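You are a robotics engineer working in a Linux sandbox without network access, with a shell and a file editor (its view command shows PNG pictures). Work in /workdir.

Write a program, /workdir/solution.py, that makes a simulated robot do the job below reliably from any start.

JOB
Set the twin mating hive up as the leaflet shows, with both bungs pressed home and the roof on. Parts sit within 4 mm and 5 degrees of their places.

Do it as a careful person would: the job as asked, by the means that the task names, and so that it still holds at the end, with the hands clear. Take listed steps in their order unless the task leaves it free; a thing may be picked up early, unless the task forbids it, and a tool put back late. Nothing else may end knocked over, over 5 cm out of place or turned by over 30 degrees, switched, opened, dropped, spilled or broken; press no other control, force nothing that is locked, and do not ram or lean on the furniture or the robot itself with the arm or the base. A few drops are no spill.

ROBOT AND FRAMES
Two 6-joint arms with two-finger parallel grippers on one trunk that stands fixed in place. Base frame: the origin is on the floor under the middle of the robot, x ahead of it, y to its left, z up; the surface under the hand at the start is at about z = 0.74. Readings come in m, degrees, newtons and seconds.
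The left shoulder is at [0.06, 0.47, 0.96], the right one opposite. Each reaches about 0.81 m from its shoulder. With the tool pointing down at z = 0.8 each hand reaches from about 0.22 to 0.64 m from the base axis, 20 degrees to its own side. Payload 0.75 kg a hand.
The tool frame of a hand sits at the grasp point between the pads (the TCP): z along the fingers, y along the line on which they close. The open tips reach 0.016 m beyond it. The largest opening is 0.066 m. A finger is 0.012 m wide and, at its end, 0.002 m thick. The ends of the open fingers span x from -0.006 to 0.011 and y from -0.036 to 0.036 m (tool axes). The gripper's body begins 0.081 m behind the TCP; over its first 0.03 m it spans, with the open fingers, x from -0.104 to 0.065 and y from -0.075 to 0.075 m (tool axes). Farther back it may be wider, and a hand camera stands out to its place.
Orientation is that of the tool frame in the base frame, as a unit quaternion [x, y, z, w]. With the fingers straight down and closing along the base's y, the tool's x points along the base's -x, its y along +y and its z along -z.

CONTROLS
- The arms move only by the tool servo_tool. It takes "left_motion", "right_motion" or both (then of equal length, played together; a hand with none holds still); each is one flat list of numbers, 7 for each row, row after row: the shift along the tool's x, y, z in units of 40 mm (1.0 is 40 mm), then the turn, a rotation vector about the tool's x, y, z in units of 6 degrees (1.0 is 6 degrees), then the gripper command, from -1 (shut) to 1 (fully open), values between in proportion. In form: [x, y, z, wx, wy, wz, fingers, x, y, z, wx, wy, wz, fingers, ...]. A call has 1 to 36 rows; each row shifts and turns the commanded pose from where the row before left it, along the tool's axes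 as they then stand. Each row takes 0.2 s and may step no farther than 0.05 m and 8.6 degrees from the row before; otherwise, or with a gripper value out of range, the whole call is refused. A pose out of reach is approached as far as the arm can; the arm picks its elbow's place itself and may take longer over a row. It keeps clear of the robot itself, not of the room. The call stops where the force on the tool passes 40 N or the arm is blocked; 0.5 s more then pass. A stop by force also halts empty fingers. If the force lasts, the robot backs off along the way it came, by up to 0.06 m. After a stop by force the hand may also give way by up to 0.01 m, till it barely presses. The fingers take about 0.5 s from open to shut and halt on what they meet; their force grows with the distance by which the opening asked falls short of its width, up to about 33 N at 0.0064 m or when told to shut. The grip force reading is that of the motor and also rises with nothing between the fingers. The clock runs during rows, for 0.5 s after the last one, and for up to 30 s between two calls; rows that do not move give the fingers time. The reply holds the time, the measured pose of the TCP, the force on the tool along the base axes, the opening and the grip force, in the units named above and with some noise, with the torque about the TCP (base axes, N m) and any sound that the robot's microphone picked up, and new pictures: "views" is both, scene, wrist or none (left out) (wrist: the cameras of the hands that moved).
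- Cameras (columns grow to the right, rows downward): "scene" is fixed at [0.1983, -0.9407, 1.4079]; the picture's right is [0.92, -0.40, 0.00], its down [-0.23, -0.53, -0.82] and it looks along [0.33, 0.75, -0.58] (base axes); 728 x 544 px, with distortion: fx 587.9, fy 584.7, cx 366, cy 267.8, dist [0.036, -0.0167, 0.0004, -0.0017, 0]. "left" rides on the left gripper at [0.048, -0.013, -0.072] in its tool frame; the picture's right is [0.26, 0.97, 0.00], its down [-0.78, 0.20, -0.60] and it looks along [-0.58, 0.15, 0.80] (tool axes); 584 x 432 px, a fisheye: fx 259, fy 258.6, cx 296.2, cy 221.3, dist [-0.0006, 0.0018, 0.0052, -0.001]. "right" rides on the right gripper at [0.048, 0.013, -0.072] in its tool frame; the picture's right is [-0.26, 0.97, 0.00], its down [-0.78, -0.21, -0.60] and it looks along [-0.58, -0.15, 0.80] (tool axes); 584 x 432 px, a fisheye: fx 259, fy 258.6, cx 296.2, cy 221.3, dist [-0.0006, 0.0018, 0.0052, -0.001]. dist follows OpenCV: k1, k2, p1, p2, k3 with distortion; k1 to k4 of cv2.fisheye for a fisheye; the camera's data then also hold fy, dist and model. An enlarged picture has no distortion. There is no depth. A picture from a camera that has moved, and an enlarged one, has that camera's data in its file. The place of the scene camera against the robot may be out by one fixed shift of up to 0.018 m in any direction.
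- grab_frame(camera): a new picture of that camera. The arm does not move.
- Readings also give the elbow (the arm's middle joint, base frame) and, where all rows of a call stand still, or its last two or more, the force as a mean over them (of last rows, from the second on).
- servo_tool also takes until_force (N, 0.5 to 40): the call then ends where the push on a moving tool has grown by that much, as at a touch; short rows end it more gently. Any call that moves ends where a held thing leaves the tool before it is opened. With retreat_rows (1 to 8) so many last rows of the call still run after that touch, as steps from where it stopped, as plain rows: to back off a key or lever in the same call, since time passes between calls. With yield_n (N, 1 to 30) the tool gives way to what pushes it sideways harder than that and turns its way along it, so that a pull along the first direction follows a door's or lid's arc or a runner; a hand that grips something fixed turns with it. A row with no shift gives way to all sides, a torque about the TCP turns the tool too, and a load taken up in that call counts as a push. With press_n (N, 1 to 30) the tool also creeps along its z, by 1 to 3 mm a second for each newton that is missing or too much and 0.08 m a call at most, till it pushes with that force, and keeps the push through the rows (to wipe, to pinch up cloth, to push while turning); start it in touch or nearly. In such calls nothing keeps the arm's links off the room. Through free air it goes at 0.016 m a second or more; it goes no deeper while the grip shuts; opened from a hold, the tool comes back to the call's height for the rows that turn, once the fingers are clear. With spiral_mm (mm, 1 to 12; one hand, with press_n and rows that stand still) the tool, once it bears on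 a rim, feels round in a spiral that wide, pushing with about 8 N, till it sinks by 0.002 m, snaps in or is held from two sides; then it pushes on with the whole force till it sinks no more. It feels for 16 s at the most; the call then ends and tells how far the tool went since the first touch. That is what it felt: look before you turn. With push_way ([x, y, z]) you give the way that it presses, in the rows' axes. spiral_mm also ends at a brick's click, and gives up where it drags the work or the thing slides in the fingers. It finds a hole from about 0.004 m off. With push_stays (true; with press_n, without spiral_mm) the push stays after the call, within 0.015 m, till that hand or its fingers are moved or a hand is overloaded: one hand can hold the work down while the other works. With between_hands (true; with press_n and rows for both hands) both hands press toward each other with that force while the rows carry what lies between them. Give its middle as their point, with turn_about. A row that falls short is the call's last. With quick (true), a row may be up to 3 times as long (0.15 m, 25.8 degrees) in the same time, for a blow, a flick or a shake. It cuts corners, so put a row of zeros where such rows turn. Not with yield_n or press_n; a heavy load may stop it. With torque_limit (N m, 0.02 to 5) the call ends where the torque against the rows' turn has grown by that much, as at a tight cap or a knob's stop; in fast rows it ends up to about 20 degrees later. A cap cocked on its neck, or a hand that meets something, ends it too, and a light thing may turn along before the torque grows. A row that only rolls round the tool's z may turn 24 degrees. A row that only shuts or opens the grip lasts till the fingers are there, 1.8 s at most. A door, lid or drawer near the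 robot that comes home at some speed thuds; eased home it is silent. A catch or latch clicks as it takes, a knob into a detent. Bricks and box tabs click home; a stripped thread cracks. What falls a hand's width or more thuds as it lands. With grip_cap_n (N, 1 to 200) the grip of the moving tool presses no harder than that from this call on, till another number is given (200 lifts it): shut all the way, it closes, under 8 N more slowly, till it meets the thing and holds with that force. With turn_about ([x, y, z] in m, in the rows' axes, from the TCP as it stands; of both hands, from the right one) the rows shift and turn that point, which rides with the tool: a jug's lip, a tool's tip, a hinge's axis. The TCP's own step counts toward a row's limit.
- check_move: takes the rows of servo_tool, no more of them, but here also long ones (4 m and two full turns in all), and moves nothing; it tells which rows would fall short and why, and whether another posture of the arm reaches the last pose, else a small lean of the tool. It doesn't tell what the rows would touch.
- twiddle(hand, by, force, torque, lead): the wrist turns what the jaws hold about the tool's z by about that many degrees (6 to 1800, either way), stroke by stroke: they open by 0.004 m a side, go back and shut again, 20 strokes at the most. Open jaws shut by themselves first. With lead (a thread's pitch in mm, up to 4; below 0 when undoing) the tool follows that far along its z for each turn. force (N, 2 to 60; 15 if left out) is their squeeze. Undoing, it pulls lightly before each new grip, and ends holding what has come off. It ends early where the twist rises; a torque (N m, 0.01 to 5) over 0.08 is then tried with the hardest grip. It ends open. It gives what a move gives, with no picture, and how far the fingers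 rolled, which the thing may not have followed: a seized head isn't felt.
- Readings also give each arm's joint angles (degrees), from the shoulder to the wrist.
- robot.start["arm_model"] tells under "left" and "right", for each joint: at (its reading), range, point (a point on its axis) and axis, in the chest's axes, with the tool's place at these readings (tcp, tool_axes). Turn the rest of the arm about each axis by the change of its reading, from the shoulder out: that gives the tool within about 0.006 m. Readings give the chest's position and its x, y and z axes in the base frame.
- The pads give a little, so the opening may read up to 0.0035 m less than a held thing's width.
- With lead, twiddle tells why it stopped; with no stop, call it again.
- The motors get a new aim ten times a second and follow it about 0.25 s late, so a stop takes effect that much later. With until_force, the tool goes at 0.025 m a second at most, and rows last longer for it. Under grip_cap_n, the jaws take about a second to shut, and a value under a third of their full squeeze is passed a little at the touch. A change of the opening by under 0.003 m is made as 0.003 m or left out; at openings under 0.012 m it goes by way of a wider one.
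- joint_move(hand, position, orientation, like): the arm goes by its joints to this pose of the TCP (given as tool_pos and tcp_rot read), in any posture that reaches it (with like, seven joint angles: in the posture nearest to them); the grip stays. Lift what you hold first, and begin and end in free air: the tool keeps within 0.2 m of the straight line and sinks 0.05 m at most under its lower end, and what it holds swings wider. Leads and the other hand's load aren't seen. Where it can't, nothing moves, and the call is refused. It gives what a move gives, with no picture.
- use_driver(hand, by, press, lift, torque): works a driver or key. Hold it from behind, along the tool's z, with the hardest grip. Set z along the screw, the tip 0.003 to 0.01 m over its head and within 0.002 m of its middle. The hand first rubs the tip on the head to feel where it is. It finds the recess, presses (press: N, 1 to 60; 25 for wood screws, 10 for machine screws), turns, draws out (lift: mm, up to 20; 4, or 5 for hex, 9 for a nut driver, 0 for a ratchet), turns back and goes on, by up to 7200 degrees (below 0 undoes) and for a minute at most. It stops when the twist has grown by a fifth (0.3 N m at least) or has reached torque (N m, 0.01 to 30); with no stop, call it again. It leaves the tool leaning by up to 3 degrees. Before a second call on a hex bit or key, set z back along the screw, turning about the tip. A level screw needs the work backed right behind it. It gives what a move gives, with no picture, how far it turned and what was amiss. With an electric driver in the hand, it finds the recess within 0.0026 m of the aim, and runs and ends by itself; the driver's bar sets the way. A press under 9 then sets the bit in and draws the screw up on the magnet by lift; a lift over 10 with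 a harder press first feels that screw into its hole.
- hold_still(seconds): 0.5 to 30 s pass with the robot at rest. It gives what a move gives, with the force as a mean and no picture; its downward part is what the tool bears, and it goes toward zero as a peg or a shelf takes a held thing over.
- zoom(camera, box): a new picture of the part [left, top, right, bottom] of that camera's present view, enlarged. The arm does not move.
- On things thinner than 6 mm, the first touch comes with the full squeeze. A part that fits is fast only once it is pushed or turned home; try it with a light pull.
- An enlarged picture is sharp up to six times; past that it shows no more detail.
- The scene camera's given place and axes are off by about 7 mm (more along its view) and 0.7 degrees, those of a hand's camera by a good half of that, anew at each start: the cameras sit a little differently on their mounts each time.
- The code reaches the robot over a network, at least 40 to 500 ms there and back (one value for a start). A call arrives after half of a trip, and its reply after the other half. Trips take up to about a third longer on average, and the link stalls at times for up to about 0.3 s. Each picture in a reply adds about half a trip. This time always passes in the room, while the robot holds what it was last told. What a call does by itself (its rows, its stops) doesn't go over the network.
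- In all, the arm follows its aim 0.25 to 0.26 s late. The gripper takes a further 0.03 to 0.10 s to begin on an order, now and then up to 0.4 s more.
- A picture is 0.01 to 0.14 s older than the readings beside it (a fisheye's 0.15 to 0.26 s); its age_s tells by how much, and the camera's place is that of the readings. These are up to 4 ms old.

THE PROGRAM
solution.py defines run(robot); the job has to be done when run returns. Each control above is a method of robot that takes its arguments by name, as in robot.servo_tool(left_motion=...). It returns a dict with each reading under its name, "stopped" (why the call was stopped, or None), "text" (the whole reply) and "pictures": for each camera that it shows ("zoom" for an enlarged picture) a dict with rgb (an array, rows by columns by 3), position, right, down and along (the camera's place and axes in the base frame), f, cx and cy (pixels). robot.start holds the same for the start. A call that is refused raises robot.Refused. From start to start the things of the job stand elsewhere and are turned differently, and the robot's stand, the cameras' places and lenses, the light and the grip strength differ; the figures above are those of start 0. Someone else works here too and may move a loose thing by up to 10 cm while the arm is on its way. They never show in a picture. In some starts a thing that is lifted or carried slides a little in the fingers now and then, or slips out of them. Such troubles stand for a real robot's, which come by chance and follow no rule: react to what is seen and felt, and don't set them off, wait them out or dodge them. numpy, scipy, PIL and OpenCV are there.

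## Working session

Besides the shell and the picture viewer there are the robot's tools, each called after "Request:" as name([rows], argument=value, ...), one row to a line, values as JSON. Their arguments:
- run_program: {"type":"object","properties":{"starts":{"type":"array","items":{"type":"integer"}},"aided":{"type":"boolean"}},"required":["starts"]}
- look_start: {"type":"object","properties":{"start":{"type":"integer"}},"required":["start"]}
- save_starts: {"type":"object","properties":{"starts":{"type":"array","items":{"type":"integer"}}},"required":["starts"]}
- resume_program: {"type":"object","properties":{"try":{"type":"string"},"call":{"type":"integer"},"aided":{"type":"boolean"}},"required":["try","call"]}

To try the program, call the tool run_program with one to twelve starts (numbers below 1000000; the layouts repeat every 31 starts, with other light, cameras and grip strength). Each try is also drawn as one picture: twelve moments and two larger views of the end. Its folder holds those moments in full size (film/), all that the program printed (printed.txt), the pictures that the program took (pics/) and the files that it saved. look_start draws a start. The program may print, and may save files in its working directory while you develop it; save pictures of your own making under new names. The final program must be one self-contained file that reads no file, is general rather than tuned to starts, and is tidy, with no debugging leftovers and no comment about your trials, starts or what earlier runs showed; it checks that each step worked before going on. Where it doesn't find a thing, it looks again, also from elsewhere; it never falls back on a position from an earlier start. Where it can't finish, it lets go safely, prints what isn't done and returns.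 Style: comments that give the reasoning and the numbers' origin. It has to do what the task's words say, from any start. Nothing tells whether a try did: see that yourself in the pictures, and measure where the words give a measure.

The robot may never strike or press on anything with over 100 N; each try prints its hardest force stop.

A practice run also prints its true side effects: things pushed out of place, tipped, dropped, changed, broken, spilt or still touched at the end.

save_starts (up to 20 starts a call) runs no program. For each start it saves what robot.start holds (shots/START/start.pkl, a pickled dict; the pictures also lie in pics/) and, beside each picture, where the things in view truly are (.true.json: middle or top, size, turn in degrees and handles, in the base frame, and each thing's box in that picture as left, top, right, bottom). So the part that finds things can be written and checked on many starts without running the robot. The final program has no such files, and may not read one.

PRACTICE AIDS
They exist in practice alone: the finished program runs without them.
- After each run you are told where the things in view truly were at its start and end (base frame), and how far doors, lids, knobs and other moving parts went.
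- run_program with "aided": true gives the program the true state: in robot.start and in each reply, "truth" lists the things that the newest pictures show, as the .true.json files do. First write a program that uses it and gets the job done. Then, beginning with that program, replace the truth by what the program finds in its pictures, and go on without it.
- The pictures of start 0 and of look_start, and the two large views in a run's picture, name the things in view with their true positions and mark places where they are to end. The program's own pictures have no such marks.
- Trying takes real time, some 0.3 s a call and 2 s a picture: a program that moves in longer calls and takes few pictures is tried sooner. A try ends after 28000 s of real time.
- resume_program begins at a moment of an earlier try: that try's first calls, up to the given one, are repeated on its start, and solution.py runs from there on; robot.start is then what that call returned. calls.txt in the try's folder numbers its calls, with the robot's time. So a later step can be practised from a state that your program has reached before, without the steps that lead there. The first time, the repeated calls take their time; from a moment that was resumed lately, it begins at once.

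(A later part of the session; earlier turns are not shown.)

```bash
cd /workdir && wc -l src/* && cat src/64_looking.py
```

```text
    14 src/00_head.py
    95 src/10_geometry.py
   203 src/20_shapes.py
   142 src/30_arms.py
   135 src/35_grips.py
    93 src/40_belief.py
   231 src/50_vision.py
   158 src/60_world.py
   169 src/62_search.py
   195 src/64_looking.py
   281 src/70_motion.py
   108 src/75_seeking.py
   383 src/80_handling.py
   268 src/85_fitting.py
   175 src/88_siting.py
   132 src/90_job.py
  2782 total


# ---------------------------------------------------------------------------------------------
# Looking: keeping track of the known things, and finding the missing ones.
# ---------------------------------------------------------------------------------------------

# Large things come first, so that they explain their pixels and hide what lies behind them.
INVENTORY = ("roof", "hive", "full rack", "cover 1", "cover 2", "leaflet", "flask", "feeder 1", "feeder 2",
             "standing divider", "slide stand", "slide 1", "slide 2", "bung 1", "bung 2")
ROUGH = ("leaflet", "flask")                    # mere obstacles, with shapes true to some millimetres only
FIXTURES = ROUGH + ("rack", "divider stand", "slide stand")
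# The share of edge points that show: over 0.45 where a thing is, under 0.35 at chance likenesses.
SURE, DOUBTFUL = 0.42, 0.25
LEVEL_PLAY, FREE_PLAY = spread([4, 4, 0], [0, 0, 3]), spread(3, 3)
SEATED_PLAY = spread([1.2, 1.2, 0.7], [0.5, 0.5, 0.8])
SURE_FRONT = 60         # the landing board's whole length, seen twice

Seat = collections.namedtuple("Seat", "base local")


class Looker(World):
    def __init__(self, robot):
        super().__init__(robot)
        # For each thing not in sight: where it was last, and how high over the bench it may lie tumbled.
        self.missing = dict.fromkeys(INVENTORY, (None, 0.0))
        self.seated, self.unchecked, self.front_odds = {}, [], 0
        # Things that only one view has shown so far, and the poses of those that a second view did not bear out.
        self.unconfirmed, self.phantoms = {}, []

    def seat_pose(self, seat):
        return self.pose(seat.base) @ seat.local

    def free_seats(self, kind):
        seats = [Seat("hive", M) for M in SEATS.get(kind, ())]
        if kind == "bung":
            # A bung follows its cover's hole: its 6 mm stem goes into a board whose top is at 10 mm.
            seats = [Seat(name, shift(z=4 * MM)) for name in self.seated if kind_of(name) == "cover"]
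        taken = [self.seat_pose(seat)[:3, 3] for name, seat in self.seated.items() if kind_of(name) == kind]
        return [seat for seat in seats if all(np.linalg.norm(self.seat_pose(seat)[:3, 3] - place) > 0.01 for place in taken)]

    def put(self, name, M, cov, play):
        """play: how the thing may have moved between two looks."""
        self.add(name, None, M, cov, self.shapes[kind_of(name)])
        self.nodes[name].play = play
        self.things.append(name)
        self.missing.pop(name, None)

    def forget(self, name):
        self.things.remove(name)
        self.nodes[name].shape = None

    def lose(self, name):
        """A thing is not where it was believed to be: it was moved, or it fell, maybe onto something."""
        tops = [self.corners(other)[:, 2].max() - TABLE_Z for other in self.things
                if other not in (name, *ROUGH) and ground_gap(self.footprint(name), self.footprint(other)) < 0.02]
        self.missing[name] = self.middle(name), max([0.02, *tops]) * (name != "hive")
        if name in self.unconfirmed:
            self.phantoms.append((kind_of(name), self.pose(name)))
            self.missing[name] = self.unconfirmed.pop(name)[0]
        self.unseat(name)
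        self.forget(name)

    def assume_seated(self, name, seat):
        """Takes a part to be in a seat, until a check says otherwise."""
        self.attach(name, seat.base)
        self.seated[name] = seat
        self.unchecked.append(name)

    def unseat(self, name):
        self.seated.pop(name, None)
        self.unchecked = [other for other in self.unchecked if other != name]

    def level(self, name):
        """A thing that stands upright has its foot in the bench's plane."""
        M, H = self.relative(name, None)
        flat = standing(M[0, 3], M[1, 3], TABLE_Z, yaw_of(M))
        self.update(H[2:5], difference(M, flat)[2:5], spread(0.3, 0.1)[2:5, 2:5])
        self.nodes[name].play = LEVEL_PLAY

    def enter(self, name, match, tumbled):
        """Takes a thing that was found into the belief."""
        M = match.found
        if tumbled:
            self.unconfirmed[name] = self.missing[name], match.view[:3, 3]
            self.put(name, M, spread(50, 20), FREE_PLAY)
        else:
            self.put(name, standing(M[0, 3], M[1, 3], TABLE_Z, yaw_of(M)), spread([50, 50, 0.3], [0.1, 0.1, 20]), LEVEL_PLAY)
        self.absorb(name, match, spread(8, 1.5) * (name in ROUGH))
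        for number, (kind, place) in enumerate(GROUPS.get(name, ())):
            part = f"frame {number}" if kind == "frame" else kind
            self.put(part, np.eye(4), spread([1.5, 1, 0.3], [0.5, 0.3, 0.7]) * bool(number), FREE_PLAY if number else LEVEL_PLAY)
            self.nodes[part].parent, self.nodes[part].local = name, pose(p=np.array(place) * MM)
            self.attach(part, None)
        if name in GROUPS:
            self.forget(name)
        if kind_of(name) in RESTS:
            self.bench_seen |= ground_gap(footprint(BENCH_GRID[:, :, None]), self.footprint(name)) < 0.01
        if name == "hive":
            self.front_odds = 0
            self.weigh_front(match.picture)
        elif "hive" in self.things:
            for (base, local), turned in itertools.product(self.free_seats(kind_of(name)), likenesses(kind_of(name))):
                distance, angle = gap(self.pose(base) @ local @ turned, M)
                if distance < 6 * MM and angle < 10 * DEG and name not in self.seated:
                    self.assume_seated(name, Seat(base, local @ turned))

    def discover(self, camera):
        """Looks for the missing things in a camera's whole view."""
        whole = Search(self, self.shoot(camera))
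        self.see_fingers(whole.picture)
        whole.map_bench()
        for name, (_, height) in list(self.missing.items()):
            for tumbled in (max(height, 0.02),) if kind_of(name) == "slide" else sorted({0.0, height}):
                if name in self.missing:
                    self.pick_out(whole, name, tumbled)

    def pick_out(self, whole, name, tumbled):
        """Tests the best guesses for a thing, each in an enlarged picture."""
        kind, shape, tried = kind_of(name), self.shapes[kind_of(name)], []
        # A slide may also stand in either slot of its stand, and a part that got lost may be in a seat.
        hints = [self.pose("slide stand") @ turned @ placed(x, 0, 8, -90) for x in (-28.8, 31.7) for turned in (np.eye(4), HALF_TURN)
                 if kind == "slide" and "slide stand" in self.things]
        place = self.missing[name][0]
        if place is not None and "hive" in self.things:
            hints += [self.seat_pose(seat) for seat in self.free_seats(kind)]

        def odds(match):
            return match.merit - (0 if place is None else np.linalg.norm(match.found[:3, 3] - place) / 0.2)

        for guess in sorted(whole.find(kind, tumbled, hints), key=odds, reverse=True):
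            middle = apply(guess.found, shape.centre)
            if (guess.support < DOUBTFUL or guess.filled < 0.4 or len(tried) == 3
                    or any(np.linalg.norm(middle - other) < shape.radius / 2 for other in tried)):
                continue
            tried.append(middle)
            close = self.shoot(whole.picture.camera, apply(guess.found, shape.corners), 0.02)
            matches = Search(self, close).find(kind, tumbled, [guess.found, *hints])
            if matches and matches[0].filled > 0.55 and matches[0].support > (DOUBTFUL if name in ROUGH else SURE):
                self.enter(name, matches[0], tumbled)
                return

    def see_fingers(self, picture):
        """The fingers' outlines tell how the camera sits on its hand."""
        for name in (f"{picture.camera} finger 0", f"{picture.camera} finger 2"):
            if name in self.nodes:
                match = self.match(picture, name)
                if match.count >= 30 and match.support > 0.6:
                    self.absorb(name, match, spread(0.2, 0.3))

    def track(self, picture, name):
        """True if the thing shows near its believed pose, False if it is gone, None if the picture cannot tell."""
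        play = self.nodes[name].play
        match = self.match(picture, name)
        if match.count < 25:
            return None
        # The worse the match, the farther afield a better one is sought.
        moved = 0
        for enough, scale in ((0.85, 1), (0.55, 12)):
            if match.support < enough:
                other = self.match(picture, name, scale * play)
                if other.count > 0.7 * match.count and other.score > match.score + 0.25:
                    match, moved = other, scale
        # Seen from close by, the hive's shaded inside loses its colour; its many edges tell enough.
        filled = 1.0 if name == "hive" else match.fill(COLOURS[kind_of(name)], self.bench[picture.camera])
        if match.support < SURE or filled < 0.4:
            return False if match.count > 60 and (match.support < DOUBTFUL or filled < 0.4) else None
        self.loosen(name, 4 * moved * play)
        self.absorb(name, match)
        if name in self.unconfirmed and np.linalg.norm(match.view[:3, 3] - self.unconfirmed[name][1]) > 0.1:
            del self.unconfirmed[name]
        return True

    def weigh_front(self, picture):
        """The landing board tells the hive's front from its back: it shows green where the bench would show."""
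        node, view = self.nodes["hive"], self.pose(f"{picture.camera} camera")
        for side in (-1, 1):
            spots = apply(inverse(view) @ self.pose("hive"), np.linspace((-125, side * 87, 4), (125, side * 87, 4), 30) * MM)
            pixels = picture.project(spots)
            shown = picture.inside(pixels) & (trace(self.bodies(), view, picture.rays(pixels))[0] > spots[:, 2] - 0.015)
            labels = paint_labels(picture.colours(pixels[None]), self.bench[picture.camera])[0, shown]
            self.front_odds -= side * (np.sum(labels == GREEN) - np.sum(labels == BENCH))
        if self.front_odds < 0:
            H = np.zeros((6, len(self.cov)))
            H[:, node.index] = adjoint(HALF_TURN)
            self.front_odds, node.local = -self.front_odds, node.local @ HALF_TURN
            self.carry("hive", H)

    def look(self, camera, names, points=None):
        """One picture of some points, or of the whole view; tells for each thing what track does."""
        picture = self.shoot(camera, points)
        self.see_fingers(picture)
        seen = {name: self.track(picture, name) for name in names}
        if seen.get("hive") and self.front_odds < SURE_FRONT:
            self.weigh_front(picture)
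        return seen
```

```bash
cd /workdir && cat src/60_world.py src/62_search.py
```

```text
# ---------------------------------------------------------------------------------------------
# The world as the program knows it: the robot's readings, the belief, and looking at things.
# ---------------------------------------------------------------------------------------------

# A hand truly lies off its reading by the joints' zero errors, a shift of the arm's foot, a shift
# of the fingers and some sag.  These constants are learnt while looking; here are their spreads.
ARM_CONSTANTS = np.r_[np.array([1.3, 0.8, 1.0, 2.5, 1.3, 1.5]) * DEG, [3.5 * MM] * 3, [0.4 * DEG] * 3,
                      [1.5 * MM] * 3, [0.7 * DEG] * 3]
ARM_REST = spread(0.9, 0.25)        # what the constants leave unexplained; it changes with the posture
READING_NOISE = spread(0.15, 0.06)
BENCH_GRID = np.stack(np.meshgrid(np.arange(0.15, 1.05, 0.01), np.arange(-0.9, 0.85, 0.01), TABLE_Z, indexing="ij"), -1)[:, :, 0]


def arm_error(angles, hand):
    """How the arm's constants move the tool, in its own axes."""
    J, foot = jacobian(angles, hand), adjoint(inverse(forward(angles, hand)) @ pose(p=shoulder(hand)))
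    # Gravity bends the elbow and the wrist by the share of their longest levers that it has.
    return np.hstack([J, foot, np.eye(6)[:, :3], J[:, 2:5] * levers(angles, hand)[2:5] / (0.5, 0.2, 0.2)])


def camera_pose(data):
    axes = np.array([data["right"], data["down"], data["along"]]).T
    return pose(Rotation.from_matrix(axes).as_matrix(), data["position"])


def kind_of(name):
    return name.rstrip(" 0123456789")


class Arm:
    """One arm's latest readings."""

    def __init__(self, hand, reply):
        self.hand = hand
        self.note(reply)

    def note(self, reply):
        self.read = pose(Rotation.from_quat(reply[f"{self.hand}_tcp_rot"]).as_matrix(), reply[f"{self.hand}_tool_pos"])
        self.angles = solve(self.read, self.hand)
        self.opening = reply[f"{self.hand}_grip_width"]
        self.force = np.array(reply[f"{self.hand}_wrist_force"])


class World(Belief):
    def __init__(self, robot):
        super().__init__()
        self.robot, self.rng = robot, np.random.default_rng(0)
        self.shapes, self.robot_shapes = make_shapes(), make_robot_shapes()
        self.things, self.bench_seen, self.heard = [], np.zeros(BENCH_GRID.shape[:2], bool), ""
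        self.bench = {camera: np.array([4.7, 0.31, 0.27]) for camera in robot.start["pictures"]}
        self.lenses = {camera: (data["f"], np.array([data["cx"], data["cy"]]), np.array(data["rgb"].shape[1::-1]))
                       for camera, data in robot.start["pictures"].items()}
        # The cameras' spreads are those that the robot's description gives.
        self.add("scene camera", None, camera_pose(robot.start["pictures"]["scene"]), spread([9, 9, 12], 0.6))
        self.arms = {hand: Arm(hand, robot.start) for hand in HANDS}
        for hand, arm in self.arms.items():
            self.add(f"{hand} constants", None, np.zeros(len(ARM_CONSTANTS)), np.diag(ARM_CONSTANTS ** 2))
            self.add(hand, None, arm.read, np.zeros((6, 6)))
            self.follow(hand, arm.read, arm.angles, 0)
            mount = inverse(arm.read) @ camera_pose(robot.start["pictures"][hand])
            self.add(f"{hand} camera", hand, mount, spread([2.8, 2.8, 3.8], 0.3))
            self.set_fingers(hand)

    def follow(self, hand, read_before, angles_before, kept):
        """Moves a hand's node to its new reading; only the share `kept` of its unexplained error stays."""
        arm, node, constants = self.arms[hand], self.nodes[hand], self.nodes[f"{hand} constants"]
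        change = arm_error(arm.angles, hand) - kept * arm_error(angles_before, hand)
        node.local = arm.read @ motion(kept * difference(read_before, node.local) + change @ constants.local)
        H = np.zeros((6, len(self.cov)))
        H[:, node.index], H[:, constants.index] = kept * np.eye(6), change
        self.carry(hand, H)
        self.loosen(hand, (1 - kept ** 2) * ARM_REST + READING_NOISE)

    def set_fingers(self, hand):
        for side in (-1, 1):
            self.add(f"{hand} finger {side + 1}", hand, shift(y=side * self.arms[hand].opening / 2),
                     spread([0.1, 0.2, 0.1], 0.1), self.robot_shapes[side])

    def note(self, reply):
        """Takes in the readings of a reply."""
        self.heard += str(reply.get("heard", ""))
        for hand, arm in self.arms.items():
            read, angles = arm.read, arm.angles
            arm.note(reply)
            if not np.array_equal(read, arm.read):
                self.follow(hand, read, angles, np.exp(-np.linalg.norm(arm.angles - angles) / (50 * DEG)))
            self.set_fingers(hand)

    def reading_for(self, hand, tool):
        """What the hand has to read for it to truly lie at a pose."""
        arm, constants = self.arms[hand], self.nodes[f"{hand} constants"].local
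        error = difference(arm.read, self.pose(hand))
        angles = solve(tool @ inverse(motion(error)), hand)
        error += (arm_error(angles, hand) - arm_error(arm.angles, hand)) @ constants
        return tool @ inverse(motion(error))

    def bodies(self, without=None):
        """Everything that can hide something in a picture."""
        found = [(node.shape, self.pose(name)) for name, node in self.nodes.items() if node.shape and name != without]
        for hand, arm in self.arms.items():
            frames = links(arm.angles, hand)
            found += [(self.robot_shapes["palm"], self.pose(hand)), (self.robot_shapes["forearm"], frames[3]),
                      (self.robot_shapes["upper arm"], frames[1])]
        return found

    def bench_span(self, *more):
        """The corners of the rectangle round all that was seen of the bench."""
        spots = np.vstack([BENCH_GRID[self.bench_seen][:, :2], *more])
        return np.array([spots.min(0), spots.max(0)])

    def corners(self, *names):
        return np.vstack([apply(self.pose(name), self.nodes[name].shape.corners) for name in names])

    def middle(self, name):
        return apply(self.pose(name), self.nodes[name].shape.centre)

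    def footprint(self, name):
        return footprint(apply(self.pose(name), self.nodes[name].shape.hull))

    def shoot(self, camera, points=None, margin=0.015):
        """An enlarged picture that holds these points, or the whole view."""
        f, middle, size = self.lenses[camera]
        low, high = (np.zeros(2), size) if camera == "scene" else (middle - 0.72 * f, middle + 0.72 * f)
        if points is not None:
            seen = apply(inverse(self.pose(f"{camera} camera")), points)
            off_axis = np.linalg.norm(seen[:, :2], axis=1, keepdims=True)
            angle = np.arctan2(off_axis, seen[:, 2:])
            # The scene camera is nearly a pinhole; a fisheye's radius grows with the angle itself.
            pixels = middle + f * unit(seen[:, :2]) * (np.tan(np.minimum(angle, 1.3)) if camera == "scene"
                                                       else np.minimum(angle, 0.75))
            room = f * margin / np.median(np.linalg.norm(seen, axis=1))
            low, high = pixels.min(0) - room, pixels.max(0) + room
            half = np.minimum(np.maximum((high - low) / 2, size / 12), size / 2)     # sharp up to six times
            centre = np.clip((low + high) / 2, half, size - half)
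            low, high = centre - half, centre + half
        box = [int(value) for value in np.rint(np.r_[low, high])]
        picture = Picture(self.robot.zoom(camera=camera, box=box)["pictures"]["zoom"], camera)
        self.bench[camera] = bench_tint(picture, self.bench[camera])
        return picture

    def match(self, picture, name, extra=0):
        seen, H = self.relative(name, f"{picture.camera} camera")
        return Match(picture, self.nodes[name].shape, seen, H @ self.cov @ H.T + extra,
                     self.pose(f"{picture.camera} camera"), self.bodies(name), self.rng)

    def absorb(self, name, match, roughness=0):
        """A match is never better than a quarter of a pixel, nor than the shapes themselves."""
        seen, H = self.relative(name, f"{match.picture.camera} camera")
        blur = np.hypot(0.1 * MM, 0.25 * np.median(match.outline.pixel_size))
        surprise = difference(seen, match.measured[0]) + match.measured[1]
        noise = match.noise + spread(blur / MM, 0.1) + roughness
        # Its distance comes from its size in the picture, so a small thing far away is unsure in depth.
        noise[:3, :3] += np.outer(*[inverse(seen)[:3, 3] * 0.15 * MM / match.shape.radius] * 2)
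        # A measurement far off all expectation is more likely a little wrong than the belief is.
        oddness = surprise @ np.linalg.solve(H @ self.cov @ H.T + noise, surprise)
        self.update(H, surprise, noise * max(1, oddness / 15) ** 2)


# ---------------------------------------------------------------------------------------------
# Finding a thing whose place is unknown: poses are proposed where its colours show and no known
# thing explains them, and the best few are put to the test of the edges.
# ---------------------------------------------------------------------------------------------

# The labels that a kind's pixels mostly get, and those that they may get, lit or in shade.
MAIN_COLOURS = {"hive": (GREEN,), "roof": (SLATE,), "leaflet": (WHITE,), "flask": (BLUE,), "cover": (WOOD,),
                "feeder": (WHITE,), "slide": (YELLOW,), "bung": (CORK,), "frame": (WOOD, WAX), "full rack": (WOOD, WAX),
                **dict.fromkeys(("divider", "standing divider", "rack", "divider stand", "slide stand"), (BROWN, CORK))}
COLOURS = {kind: main + {"hive": (WOOD, BROWN), "roof": (GREEN, WOOD, BROWN, CORK, WHITE), "flask": (DARK,),
                         "leaflet": (SLATE, GREEN, WOOD, DARK), "feeder": (SLATE, DARK), "slide": (WAX,), "bung": (BROWN,),
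                         "cover": (BROWN, CORK)}.get(kind, (WOOD, BROWN, CORK) + (YELLOW,) * (WAX in main))
           for kind, main in MAIN_COLOURS.items()}
EXPLAINED = BLUE + 1


def level_spread(M, along_mm, up_mm, tip_deg, yaw_deg):
    """A covariance in a thing's own axes from spreads along and across the bench."""
    R = np.kron(np.eye(2), M[:3, :3])
    return R.T @ spread([along_mm, along_mm, up_mm], [tip_deg, tip_deg, yaw_deg]) @ R


class Search:
    """Looks through one picture for things that the world does not hold yet."""

    def __init__(self, world, picture):
        self.world, self.picture = world, picture
        self.labels = paint_labels(cv2.GaussianBlur(picture.rgb, (0, 0), 0.8), world.bench[picture.camera])

    def map_bench(self):
        """Notes where on the bench's plane its colour shows."""
        view = self.world.pose(f"{self.picture.camera} camera")
        seen = apply(inverse(view), BENCH_GRID.reshape(-1, 3))
        pixels = self.picture.project(seen)
        shown = np.flatnonzero(self.picture.inside(pixels) & (seen[:, 2] > 0.05))
        bare = cv2.medianBlur((self.labels == BENCH).astype(np.uint8), 5)[tuple(np.rint(pixels[shown]).astype(int).T[::-1])]
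        found = np.zeros(BENCH_GRID.shape[:2], np.uint8)
        found.flat[shown] = bare
        self.world.bench_seen |= cv2.morphologyEx(found, cv2.MORPH_OPEN, np.ones((3, 3), np.uint8)) > 0

    def unexplained(self, view):
        labels = self.labels.copy()
        for name in self.world.things:
            if name in self.world.seated and "hive" in self.world.missing:
                continue
            seen = inverse(view) @ self.world.pose(name)
            mask = np.zeros(labels.shape, np.uint8)
            for corners, _ in self.world.nodes[name].shape.pieces:
                points = apply(seen, corners * MM)
                if points[:, 2].min() > 0.02:
                    cv2.fillConvexPoly(mask, cv2.convexHull(np.rint(self.picture.project(points)).astype(np.int32)), 1)
            mask = cv2.dilate(mask, np.ones((5, 5), np.uint8))
            labels[(mask > 0) & np.isin(labels, COLOURS[kind_of(name)])] = EXPLAINED
        return np.pad(labels, 1, constant_values=EXPLAINED)

    def propose(self, kind, tumbled, count):
        """Poses at which the thing's silhouette is filled with its colours and ringed by others."""
        picture, rng, shape = self.picture, self.world.rng, self.world.shapes[kind]
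        view = self.world.pose(f"{picture.camera} camera")
        labels = self.unexplained(view)
        low, high = self.world.bench_span(SURE_BENCH) + (shape.high - shape.low).min() / 3 * np.array([[1], [-1]])
        inner_score, outer_score = np.full(EXPLAINED + 1, -1.0), np.full(EXPLAINED + 1, 0.3)
        inner_score[[DARK, EXPLAINED]], outer_score[[BENCH, DARK, EXPLAINED]] = -0.1, (0.6, 0.1, 0.2)
        main, inner = list(MAIN_COLOURS[kind]), shape.samples
        inner_score[list(COLOURS[kind])], outer_score[main] = 0.6, -0.6
        inner_score[main] = 1
        angles = np.arange(12) * np.pi / 6
        ways = np.stack([np.cos(angles), np.sin(angles)], 1)

        def label_at(pixels):
            x, y = np.clip(np.rint(pixels).astype(int) + 1, 0, picture.size + 1).T
            return labels[y, x].T

        def rate(poses):
            seen = inverse(view) @ poses
            hull = picture.project(apply(seen, shape.hull))
            rim = np.take_along_axis(hull, (hull @ ways.T).argmax(1)[..., None], 1)
            step = (2 + 0.004 * picture.f / np.maximum(seen[:, 2, 3], 0.03))[:, None, None]
            ring = np.concatenate([rim + step * ways, (rim + np.roll(rim, 1, 1) + step * (ways + np.roll(ways, 1, 0))) / 2], 1)
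            spots = apply(poses, shape.centre[None])[:, 0, :2]
            off_bench = np.maximum(np.maximum(low - spots, spots - high), 0).sum(1)
            return (inner_score[label_at(picture.project(apply(seen, inner)))].mean(1) + outer_score[label_at(ring)].mean(1)
                    - 20 * off_bench)

        def rested(R, lift):
            return TABLE_Z + lift - (R[:, 2] @ shape.hull.T).min(1)

        patches = cv2.erode(np.isin(labels, main).astype(np.uint8), np.ones((2, 2), np.uint8))
        rows, columns = np.nonzero(patches)
        if not len(rows):
            return []
        # Small patches get more than their share of seeds, so that a big one cannot crowd them out.
        crowd = cv2.blur(patches.astype(np.float32), (41, 41))[rows, columns] ** -0.7
        tries = 12000
        seeds = rng.choice(len(rows), tries, p=crowd / crowd.sum())
        rays = picture.rays(np.stack([columns[seeds], rows[seeds]], 1) - 1.0) @ view[:3, :3].T
        yaws = rng.uniform(-np.pi, np.pi, tries) / (8 if kind == "leaflet" else 1)      # the leaflet faces its reader
        R, lift = turn(2, yaws), np.zeros(tries)
        if tumbled:
            # Half of the seeds lie flat on the bench; the others lean or lie on something.
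            R, half = R @ shape.rests[rng.choice(len(shape.rests), tries, p=shape.rest_odds)], tries // 2
            R[:half] = Rotation.from_rotvec(rng.normal(size=(half, 3)) * 0.3).as_matrix() @ R[:half]
            lift[:half] = tumbled * rng.uniform(0, 1, half) ** 2
        spot = (R @ inner[rng.choice(len(inner), tries), :, None])[..., 0]
        place = view[:3, 3] + rays * ((rested(R, lift) + spot[:, 2] - view[2, 3]) / rays[:, 2])[:, None] - spot
        good = (rays[:, 2] < 0) & ((place[:, :2] > low - shape.radius) & (place[:, :2] < high + shape.radius)).all(1)
        poses, lift = pose(R, place)[good], lift[good]
        if not len(poses):
            return []
        rating = rate(poses)
        # The best seeds go on, but only so many from one place.
        best, taken = [], collections.Counter()
        for i in np.argsort(-rating)[:3000]:
            cell = tuple(poses[i, :2, 3] // shape.radius)
            taken[cell] += 1
            if taken[cell] <= (60 if tumbled else 12) and len(best) < 200:
                best.append(i)
        poses, lift, rating = poses[best], lift[best], rating[best]
        for scale in np.geomspace(1, 0.15, 40):
            turns = rng.normal(size=(len(poses), 3)) * scale * [0.3 * bool(tumbled), 0.3 * bool(tumbled), 0.3 - shape.radius * 0.8]
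            R = Rotation.from_rotvec(turns).as_matrix() @ poses[:, :3, :3]
            place = apply(poses, shape.centre) - R @ shape.centre + rng.normal(size=(len(poses), 3)) * scale * shape.radius / 7
            place[:, 2] = rested(R, lift)
            trial = rate(pose(R, place))
            poses[trial > rating], rating = pose(R, place)[trial > rating], np.maximum(trial, rating)
        chosen = []
        for i in np.argsort(-rating):
            if rating[i] > max(0.3, rating.max() - 0.45) and len(chosen) < count and all(
                    not self.alike(kind, poses[i], other) for other in chosen):
                chosen.append(poses[i])
        return chosen

    def alike(self, kind, A, B):
        centre = self.world.shapes[kind].centre
        if np.linalg.norm(apply(A, centre) - apply(B, centre)) > 0.008 + self.world.shapes[kind].radius / 10:
            return False
        if kind in ("bung", "flask"):
            return A[:3, 2] @ B[:3, 2] > 0.95
        angle = gap(A, B)[1] if kind in ("hive", "slide", "leaflet") else min(gap(A, B)[1], gap(A @ HALF_TURN, B)[1])
        return angle < 18 * DEG

    def find(self, kind, tumbled=0.0, hints=()):
        """The best matches, best first.  tumbled: it may lie any way up, and up to so high over the bench."""
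        world, camera = self.world, f"{self.picture.camera} camera"
        guesses = [*hints, *self.propose(kind, tumbled, 16 if tumbled else 8)]
        if kind == "hive":
            guesses += [M @ HALF_TURN for M in guesses[:2]]
        view, matches = world.pose(camera), []
        for M in guesses:
            # Whatever is in the hive has gone along with it.
            with world.imagining({"hive": M} if kind == "hive" else {}):
                others = world.bodies()
            # Along the bench the guess itself is the doubt; in height and tilt the camera's is, too.
            H = adjoint(inverse(M)) @ world.slope(camera)
            reach = 3 + 35 * world.shapes[kind].radius
            cov = level_spread(M, reach, *((3 + tumbled / MM / 2, 12, 12) if tumbled else (0.2, 0.1, 7)))
            upright = level_spread(M, 0, 1 / MM, 1 / DEG, 0)
            match = Match(self.picture, world.shapes[kind], inverse(view) @ M, cov + upright @ H @ world.cov @ H.T @ upright,
                          view, others, world.rng, tries=40)
            twins = [name for name in world.things if kind_of(name) == kind and np.linalg.norm(
                world.middle(name) - apply(view @ match.seen, match.shape.centre)) < 0.012]
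            twins += [other for other_kind, other in world.phantoms if other_kind == kind and self.alike(kind, other, view @ match.seen)]
            if match.count >= 20 and not twins:
                match.found, match.filled = view @ match.seen, match.fill(COLOURS[kind], world.bench[self.picture.camera])
                match.merit = match.score - 3 / np.sqrt(match.count) + 2 * (match.filled - 1)
                matches.append(match)
        return sorted(matches, key=lambda match: -match.merit)
```

```bash
cd /workdir && cat src/75_seeking.py src/50_vision.py
```

```text
# ---------------------------------------------------------------------------------------------
# Looking about with the hands' cameras.
# ---------------------------------------------------------------------------------------------

class Seeker(Mover):
    def view_from(self, hand, target, distance, preferred):
        """A free hand pose whose camera looks at a point from near a direction, or None."""
        count, rng = 1500, self.rng
        R = (turn(2, rng.uniform(-np.pi, np.pi, count)) @ turn(0, np.pi + rng.uniform(0.1, 1.0, count))
             @ turn(2, rng.uniform(-np.pi, np.pi, count)))
        cameras = pose(R, target - distance * R[:, :, 2])
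        tools = cameras @ inverse(self.nodes[f"{hand} camera"].local)
        angles = solve(tools, hand)
        cost = strain(angles) + 0.3 * abs(angles[:, [3, 5]]).sum(1) - 4 * R[:, :, 2] @ unit(preferred)
        best = np.argsort(cost)[:60]
        room = clearance(tools[best], *self.surroundings(hand))
        # Things not yet found are no taller than this, the flask and the leaflet apart.
        best = best[(room > 0.02) & np.isfinite(cost[best]) & (tools[best, 2, 3] > TABLE_Z + 0.16)]
        return tools[best[0]] if len(best) else None

    def review(self, camera, names):
        """Looks at things; those that are gone become missing."""
        for name, seen in self.look(camera, names).items():
            if seen is False:
                self.lose(name)

    def unseated(self):
        return [name for name in self.around(*ROUGH) if name not in self.seated]

    def look_from(self, hand, tool):
        self.rest(OTHER_HAND[hand])
        self.travel(hand, tool)
        if self.arms[hand].fingers < 1:
            self.set_opening(hand, FULL_OPENING)
        self.look(hand, self.unseated())
        if self.missing:
            self.discover(hand)

    def survey(self):
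        """The first look round.  Seeing the same things through all three cameras also ties these together."""
        for hand in HANDS:
            self.rest(hand)
        self.discover("scene")
        for hand, (x, y) in itertools.product(HANDS, ((0.45, 0.35), (0.5, 0.08))):
            tool = self.view_from(hand, np.array([x, -y * SIDE[hand], 0.76]), 0.36, [0.6, 0.2 * SIDE[hand], -1])
            if tool is not None:
                with contextlib.suppress(Trouble):
                    self.look_from(hand, tool)

    def in_view(self, view, spots, bodies, widest):
        seen = apply(inverse(view), spots)
        shown = np.flatnonzero(unit(seen)[:, 2] > np.cos(widest))
        return shown[trace(bodies, view, seen[shown] / seen[shown, 2:])[0] > seen[shown, 2] - 0.01]

    def close_up(self, name):
        """Brings a hand's camera to where it sees most of a thing; returns that hand, if there is one."""
        shape, choices = self.nodes[name].shape, []
        spots, things = apply(self.pose(name), shape.points[::10]), self.solids(self.around())
        for hand, _ in itertools.product(HANDS, range(8)):
            tool = self.view_from(hand, self.middle(name), 0.17 + shape.radius, self.rng.normal(size=3) - UP)
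            if tool is not None:
                view = tool @ self.nodes[f"{hand} camera"].local
                shown = self.in_view(view, spots, things + self.hand_bodies(tool, FULL_OPENING)[:2], 0.55)
                choices.append((len(shown) * self.rng.uniform(0.8, 1), hand, tool))
        if not choices:
            return None
        _, hand, tool = max(choices, key=lambda choice: choice[0])
        self.rest(OTHER_HAND[hand])
        self.travel(hand, tool)
        self.set_opening(hand, FULL_OPENING)
        return hand

    def seek(self, wanted, views=8):
        """Looks for things through the scene camera, then from wherever a hand sees most of what is left."""
        for hand in HANDS:
            self.rest(hand)
        self.discover("scene")
        low, high = self.bench_span(SURE_BENCH)
        spots = BENCH_GRID[::2, ::2].reshape(-1, 3)
        spots = spots[((spots[:, :2] > low) & (spots[:, :2] < high)).all(1) & (spots[:, 0] < 0.8)]
        odds, things = np.ones(len(spots)), self.solids(self.around())
        # Each spot is lifted onto whatever stands there, as seen from far above.
        above = pose(turn(0, np.pi), (0.5, 0, TABLE_Z + 5))
        seen = apply(inverse(above), spots)
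        spots[:, 2] = above[2, 3] + 0.01 - trace(things, above, seen / seen[:, 2:])[0]
        for place, _ in self.missing.values():
            if place is not None:
                odds += 60 * np.exp(-0.5 * (np.linalg.norm((spots - place)[:, :2], axis=1) / 0.08) ** 2)
        odds[self.in_view(self.pose("scene camera"), spots, self.bodies(), 0.55)] *= 0.2
        for _ in range(views):
            if not any(name in self.missing for name in wanted):
                return
            choices = []
            for target, hand in itertools.product(self.rng.choice(spots, 10, p=odds / odds.sum()), HANDS):
                tool = None if self.arms[hand].load else self.view_from(hand, target, 0.3, self.rng.normal(size=3) - 2 * UP)
                if tool is not None:
                    view = tool @ self.nodes[f"{hand} camera"].local
                    shown = self.in_view(view, spots, things + self.hand_bodies(tool, self.arms[hand].opening)[:2], 0.55)
                    choices.append((hand, tool, shown[np.linalg.norm(spots[shown] - view[:3, 3], axis=1) < 0.42]))
            if choices:
                hand, tool, shown = max(choices, key=lambda choice: odds[choice[2]].sum())
                odds[shown] *= 0.15
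                self.look_from(hand, tool)
        # Nothing else was found, so a pose that was rejected may have been right after all.
        if any(name in self.missing for name in wanted):
            self.phantoms = []


# ---------------------------------------------------------------------------------------------
# Seeing.  A thing's edges are drawn into the picture where they are expected; along a line across
# each of them the program looks for the change of colour that the shapes predict there.
# ---------------------------------------------------------------------------------------------

# Each paint's mean brightness, red against green and yellow against blue, all as logarithms and
# relative to the bench: a camera's colour cast drops out of such differences.
TINTS = np.array([
    (0.00, 0.00, 0.00), (0.08, -0.37, -0.15), (0.38, -0.17, 0.05), (-0.20, -0.11, 0.02), (0.06, -0.085, 0.09),
    (-0.15, -0.14, 0.22), (0.30, -0.28, -0.19), (0.30, -0.13, 0.55), (0.25, -0.32, -0.26), (-0.05, -0.32, -0.15),
    (-0.40, -0.29, -0.23), (0.10, -0.29, -0.20), (-0.15, -0.60, -0.80)], np.float32)
TINT_AXES = np.array([(1 / 3, 1 / 3, 1 / 3), (1, -1, 0), (0.5, 0.5, -1)], np.float32)
NO_EDGE = np.log(0.1)       # one edge point in ten fails to show even where the pose is right


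class Picture:
    """An enlarged picture, which is a pinhole view with its camera's own axes."""

    def __init__(self, data, camera):
        self.camera, self.f = camera, data["f"]
        self.middle = np.array([data["cx"], data["cy"]]) - 0.5
        self.rgb = cv2.GaussianBlur(data["rgb"].astype(np.float32), (0, 0), 0.7)
        self.size = np.array(self.rgb.shape[1::-1])

    def project(self, points):
        return self.middle + self.f * points[..., :2] / np.maximum(points[..., 2:], 1e-3)

    def rays(self, pixels):
        return np.concatenate([(pixels - self.middle) / self.f, np.ones_like(pixels[..., :1])], -1)

    def inside(self, pixels, margin=3):
        return ((pixels > margin) & (pixels < self.size - 1 - margin)).all(-1)

    def colours(self, pixels):
        return cv2.remap(self.rgb, pixels.astype(np.float32), None, cv2.INTER_LINEAR, borderMode=cv2.BORDER_REPLICATE)


def tint(rgb):
    return np.log(rgb + 1) @ TINT_AXES.T


def bench_tint(picture, before):
    """The bench is the one big red surface: a mean shift from its last known tint finds it again."""
    tints = tint(picture.rgb[::6, ::6]).reshape(-1, 3)
    for window in (0.09, 0.06, 0.05):
        near = np.linalg.norm(tints[:, 1:] - before[1:], axis=1) < window
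        if near.mean() > 0.04:
            before = np.median(tints[near], axis=0)
    return before


def paint_labels(rgb, bench):
    """Each pixel's likeliest paint.  Every paint is tried at several brightnesses, for a bright one clips."""
    paints = np.repeat([BENCH, GREEN, WOOD, BROWN, CORK, WAX, WHITE, YELLOW, SLATE, DARK, BLUE], 5)
    lights = np.tile([-0.5, -0.25, 0, 0.25, 0.5], len(paints) // 5)
    logs = np.linalg.solve(TINT_AXES, (bench + TINTS[paints] + np.outer(lights, [1, 0, 0])).T).T
    means = tint(np.minimum(np.exp(logs), 254)) - bench
    # The stronger a hue, the more it varies.
    weights = (np.array([0.13, 0.025, 0.02]) + abs(TINTS[paints] - TINTS[OTHER]) * [0, 0.06, 0.12]) ** -2
    terms = np.c_[weights, -2 * weights * means, (weights * means ** 2).sum(1) + (lights / 0.25) ** 2].astype(np.float32)
    labels = np.zeros(rgb.shape[:2], np.uint8)
    for row, tints in enumerate(tint(rgb) - bench.astype(np.float32)):
        misfit = np.c_[tints ** 2, tints, np.ones(len(tints), np.float32)] @ terms.T
        labels[row] = np.where(misfit.min(1) < 25, paints[misfit.argmin(1)], OTHER)
    return labels


def trace(bodies, view, rays):
    """Depth, body (-1 for the bench), paint and normal where rays from a camera first hit."""
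    near = np.maximum(rays @ view[2, :3] / (TABLE_Z - view[2, 3]), 1e-3)
    body, normal = np.full(len(rays), -1), np.tile(UP, (len(rays), 1))
    spots = view[:2, 3] + rays @ view[:2, :3].T / near[:, None]
    paint = np.where(((spots > SURE_BENCH[0]) & (spots < SURE_BENCH[1])).all(1), BENCH, OTHER)
    directions = unit(rays)
    for index, (shape, M) in enumerate(bodies):
        back = inverse(M) @ view
        centre = (shape.centre - back[:3, 3]) @ back[:3, :3]
        beyond = centre @ centre - shape.radius ** 2
        close = np.flatnonzero(directions @ centre > (np.sqrt(beyond) if beyond > 0 else -np.inf))
        if len(close):
            hit, face = shape.cast(back[:3, 3], rays[close] @ back[:3, :3].T)
            first = hit > near[close]
            close, face = close[first], face[first]
            near[close], body[close], paint[close] = hit[first], index, shape.paints[face]
            normal[close] = shape.normals[face] @ M[:3, :3].T
    return 1 / near, body, paint, normal


def density(x, sigma):
    return np.exp(-0.5 * ((x / sigma) ** 2).sum(-1)) / np.prod(np.sqrt(2 * np.pi) * sigma, axis=-1)


class Outline:
    """The visible edge points of a shape that lies at `seen` in the camera's frame."""

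    def __init__(self, picture, shape, seen, view, others, most=450):
        self.picture, self.seen = picture, seen
        points, tangents = apply(seen, shape.points), shape.tangents @ seen[:3, :3].T
        pixels = picture.project(points)
        along = picture.project(points + tangents * MM) - pixels
        # A point every three pixels is enough, and fewer where the thing fills the picture.
        rank = shape.ranks * 3 / np.clip(np.linalg.norm(along, axis=1), 1e-6, 3)
        keep = np.flatnonzero(picture.inside(pixels, 5) & (points[:, 2] > 0.015) & (rank < 1))
        keep = keep[np.argsort(rank[keep])[:5 * most]]
        bodies = [(shape, view @ seen)] + others
        across = unit(along[:, ::-1] * [-1, 1])
        depth = np.maximum(*(trace(bodies, view, picture.rays(pixels[keep] + side * 0.02 * across[keep]))[0]
                             for side in (-1, 1)))
        keep = keep[depth > points[keep, 2] - 0.4 * MM][:2 * most]
        (depth_a, body_a, paint_a, normal_a), (depth_b, body_b, paint_b, normal_b) = (
            trace(bodies, view, picture.rays(pixels[keep] + side * 1.5 * across[keep])) for side in (-1, 1))
        own_depth, slack = points[keep, 2], 2 * MM + 8 * points[keep, 2] / picture.f
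        shows = (paint_a != paint_b) | ((normal_a * normal_b).sum(1) < 0.8) | (abs(depth_a - depth_b) > slack)
        covered = ((body_a != 0) & (depth_a < own_depth - slack)) | ((body_b != 0) & (depth_b < own_depth - slack))
        good = np.flatnonzero(shows & ~covered)[:most]
        keep = keep[good]
        self.paints = np.stack([paint_a[good], paint_b[good]], 1)
        self.pixels, self.across, self.count = pixels[keep], across[keep], len(keep)
        self.pixel_size = points[keep, 2] / picture.f
        # How far each point moves across its edge for a small motion of the thing.
        pull = np.c_[self.across, -(self.across * picture.rays(self.pixels)[:, :2]).sum(1)] / self.pixel_size[:, None]
        pull = pull @ seen[:3, :3]
        self.points = shape.points[keep]
        self.slopes = np.c_[pull, np.cross(self.points, pull)]

    def search(self, reach, kept=6):
        """Finds the likeliest edges on each line: their offsets, and the log odds that they are the thing's."""
        steps = np.arange(-reach - 3, reach + 4.0)
        line = self.pixels[:, None] + self.across[:, None] * steps[:, None]
        beside = 1.5 * self.across[:, None, ::-1] * [-1, 1]
        rgb = sum(self.picture.colours(line + side * beside) for side in (-1, 0, 1)) / 3
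        strength = np.linalg.norm(rgb[:, 3:-1] - rgb[:, 1:-3], axis=2)
        before, at, after = strength[:, :-2], strength[:, 1:-1], strength[:, 2:]
        rows, columns = np.nonzero((at > before) & (at >= after) & (at > 2) & self.picture.inside(line[:, 3:-3]))
        before, at, after = before[rows, columns], at[rows, columns], after[rows, columns]
        change = tint(rgb[rows, columns + 5]) - tint(rgb[rows, columns + 1])
        expected = (TINTS[self.paints[:, 1]] - TINTS[self.paints[:, 0]])[rows]
        # Shading changes brightness much and hue little; so near an edge, blur leaves about 0.7 of a contrast.
        sigma = np.array([0.35, 0.018, 0.025]) + abs(expected) * [0, 0.25, 0.25] + abs(change[:, :1]) * [0.2, 0.04, 0.07]
        sigma[np.maximum(rgb[rows, columns + 5], rgb[rows, columns + 1]).max(1) > 240] += 0, 0.05, 0.07     # clipped
        sigma[(self.paints == OTHER).any(1)[rows]] = 0.4, 0.2, 0.2
        clutter = 0.6 * density(change, np.array([0.04, 0.012, 0.016])) + 0.4 * density(change, np.array([0.35, 0.12, 0.12]))
        odds, offsets = np.full((2, self.count, 2 * reach + 1), NO_EDGE)
        odds[rows, columns] = np.minimum(np.log(0.1 + density(change - 0.7 * expected, sigma) / (clutter + 0.05)), 3)
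        offsets[rows, columns] = columns - reach + 0.5 * (before - after) / (before - 2 * at + after)
        best = np.argsort(-odds, axis=1)[:, :kept]
        self.offsets, self.odds = np.take_along_axis(offsets, best, 1), np.take_along_axis(odds, best, 1)

    def nearest(self, moves, blur):
        """For points moved across their edges (lines by cases): each one's score and edge."""
        scores = self.odds[:, None] - 0.5 * ((self.offsets[:, None] - moves[..., None]) / blur) ** 2
        return np.maximum(scores.max(2), NO_EDGE), np.take_along_axis(self.offsets, scores.argmax(2), 1)

    def share(self):
        """The weight of one point: neighbours on an edge err together, so they count as fewer."""
        return min(0.25, 40 / self.count)

    def climb(self, root, start, tries, rng):
        """The best pose within a prior, from many first guesses at once.

        Poses are in the prior's own units: root turns them into motions.  The outline was drawn at
        start.  Edges attract from far at first and from ever nearer later.
        """
        slopes = self.slopes @ root
        width = np.sqrt((slopes ** 2).sum(1).mean() + ((slopes @ start) ** 2).mean())
        reach = int(np.clip(3 * width + 2, 4, 130))
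        self.search(reach, 4 + reach // 10)
        guesses = np.vstack([start, rng.normal(size=(tries, 6)) * 1.2])
        products = (slopes[:, :, None] * slopes[:, None]).reshape(-1, 36)
        lines, grid = np.arange(self.count)[:, None], np.arange(-reach, reach + 1.0)
        for blur in np.geomspace(max(width / 5, 1), max(width / 25, 0.6), 4):
            table, targets = self.nearest(np.tile(grid, (self.count, 1)), blur)
            for _ in range(3):
                cells = np.clip(np.rint(slopes @ (guesses - start).T).astype(int) + reach, 0, 2 * reach)
                scores = table[lines, cells]
                weights = (1 - np.exp(NO_EDGE - scores)).T * self.share() / blur ** 2
                total = self.share() * scores.sum(0) - 0.5 * (guesses ** 2).sum(1)
                pulls = (weights * (targets[lines, cells].T + slopes @ start)) @ slopes
                guesses = np.linalg.solve((weights @ products).reshape(-1, 6, 6) + np.eye(6), pulls[..., None])[..., 0]
            guesses = guesses[np.argsort(-total)[:max(len(guesses) // 2, 1)]]
        return guesses[0], np.sqrt(((slopes @ (guesses[0] - start)) ** 2).mean())


class Match:
    """Where a thing is in a picture, given where it was expected (a pose and its covariance)."""

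    def __init__(self, picture, shape, seen, cov, view, others, rng, rounds=4, tries=120):
        values, vectors = np.linalg.eigh(cov)
        root = vectors * np.sqrt(np.maximum(values, 1e-14))
        self.seen, self.count, self.support, self.score = seen, 0, 0.0, -np.inf
        self.picture, self.shape, self.view, self.others = picture, shape, view, others
        guess = np.zeros(6)
        for _ in range(rounds):
            outline = Outline(picture, shape, seen @ motion(root @ guess), view, others, 300)
            if outline.count < 12:
                return
            guess, moved = outline.climb(root, guess, tries, rng)
            if moved < 2:
                break
        outline = Outline(picture, shape, seen @ motion(root @ guess), view, others)
        if outline.count < 12:
            return
        outline.search(5, 3)
        slopes, start = outline.slopes @ root, guess
        for blur in (1.0, 0.7, 0.5, 0.5, 0.4, 0.4):
            # The shapes are true to about 0.15 mm, which shows in the closest pictures.
            noise = np.hypot(blur, 0.15 * MM / outline.pixel_size)
            scores, targets = (a[:, 0] for a in outline.nearest((slopes @ (guess - start))[:, None], noise[:, None, None]))
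            weights = (1 - np.exp(NO_EDGE - scores)) * outline.share() / noise ** 2
            guess = np.linalg.solve(slopes.T * weights @ slopes + np.eye(6), (weights * (targets + slopes @ start)) @ slopes)
        # A point supports the pose if its edge lies within what the picture and the shapes can tell.
        leeway = np.hypot(0.5, 0.4 * MM / outline.pixel_size)[:, None, None]
        scores = outline.nearest((slopes @ (guess - start))[:, None], leeway)[0][:, 0]
        self.outline, self.scores = outline, scores
        self.seen, self.count, self.support = outline.seen @ motion(root @ (guess - start)), outline.count, np.mean(scores > -0.5)
        self.score, self.surprise = scores.mean(), np.linalg.norm(guess)
        # What the edges alone say, without the expectation.
        information = outline.slopes.T * weights @ outline.slopes + np.linalg.inv(spread(200, 200))
        self.noise = np.linalg.inv(information)
        self.measured = outline.seen, self.noise @ ((weights * targets) @ outline.slopes)

    def fill(self, colours, bench):
        """The share of the thing's visible face that shows one of its colours."""
        pixels = self.picture.project(apply(self.seen, self.shape.corners))
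        low, high = np.clip([pixels.min(0), pixels.max(0)], 0, self.picture.size - 1)
        grid = np.stack(np.meshgrid(*np.linspace(low, high, 24).T), -1).reshape(-1, 2)
        bodies = [(self.shape, self.view @ self.seen)] + self.others
        grid = grid[trace(bodies, self.view, self.picture.rays(grid))[1] == 0]
        return np.isin(paint_labels(self.picture.colours(grid[None]), bench), colours).mean() if len(grid) else 0.0
```

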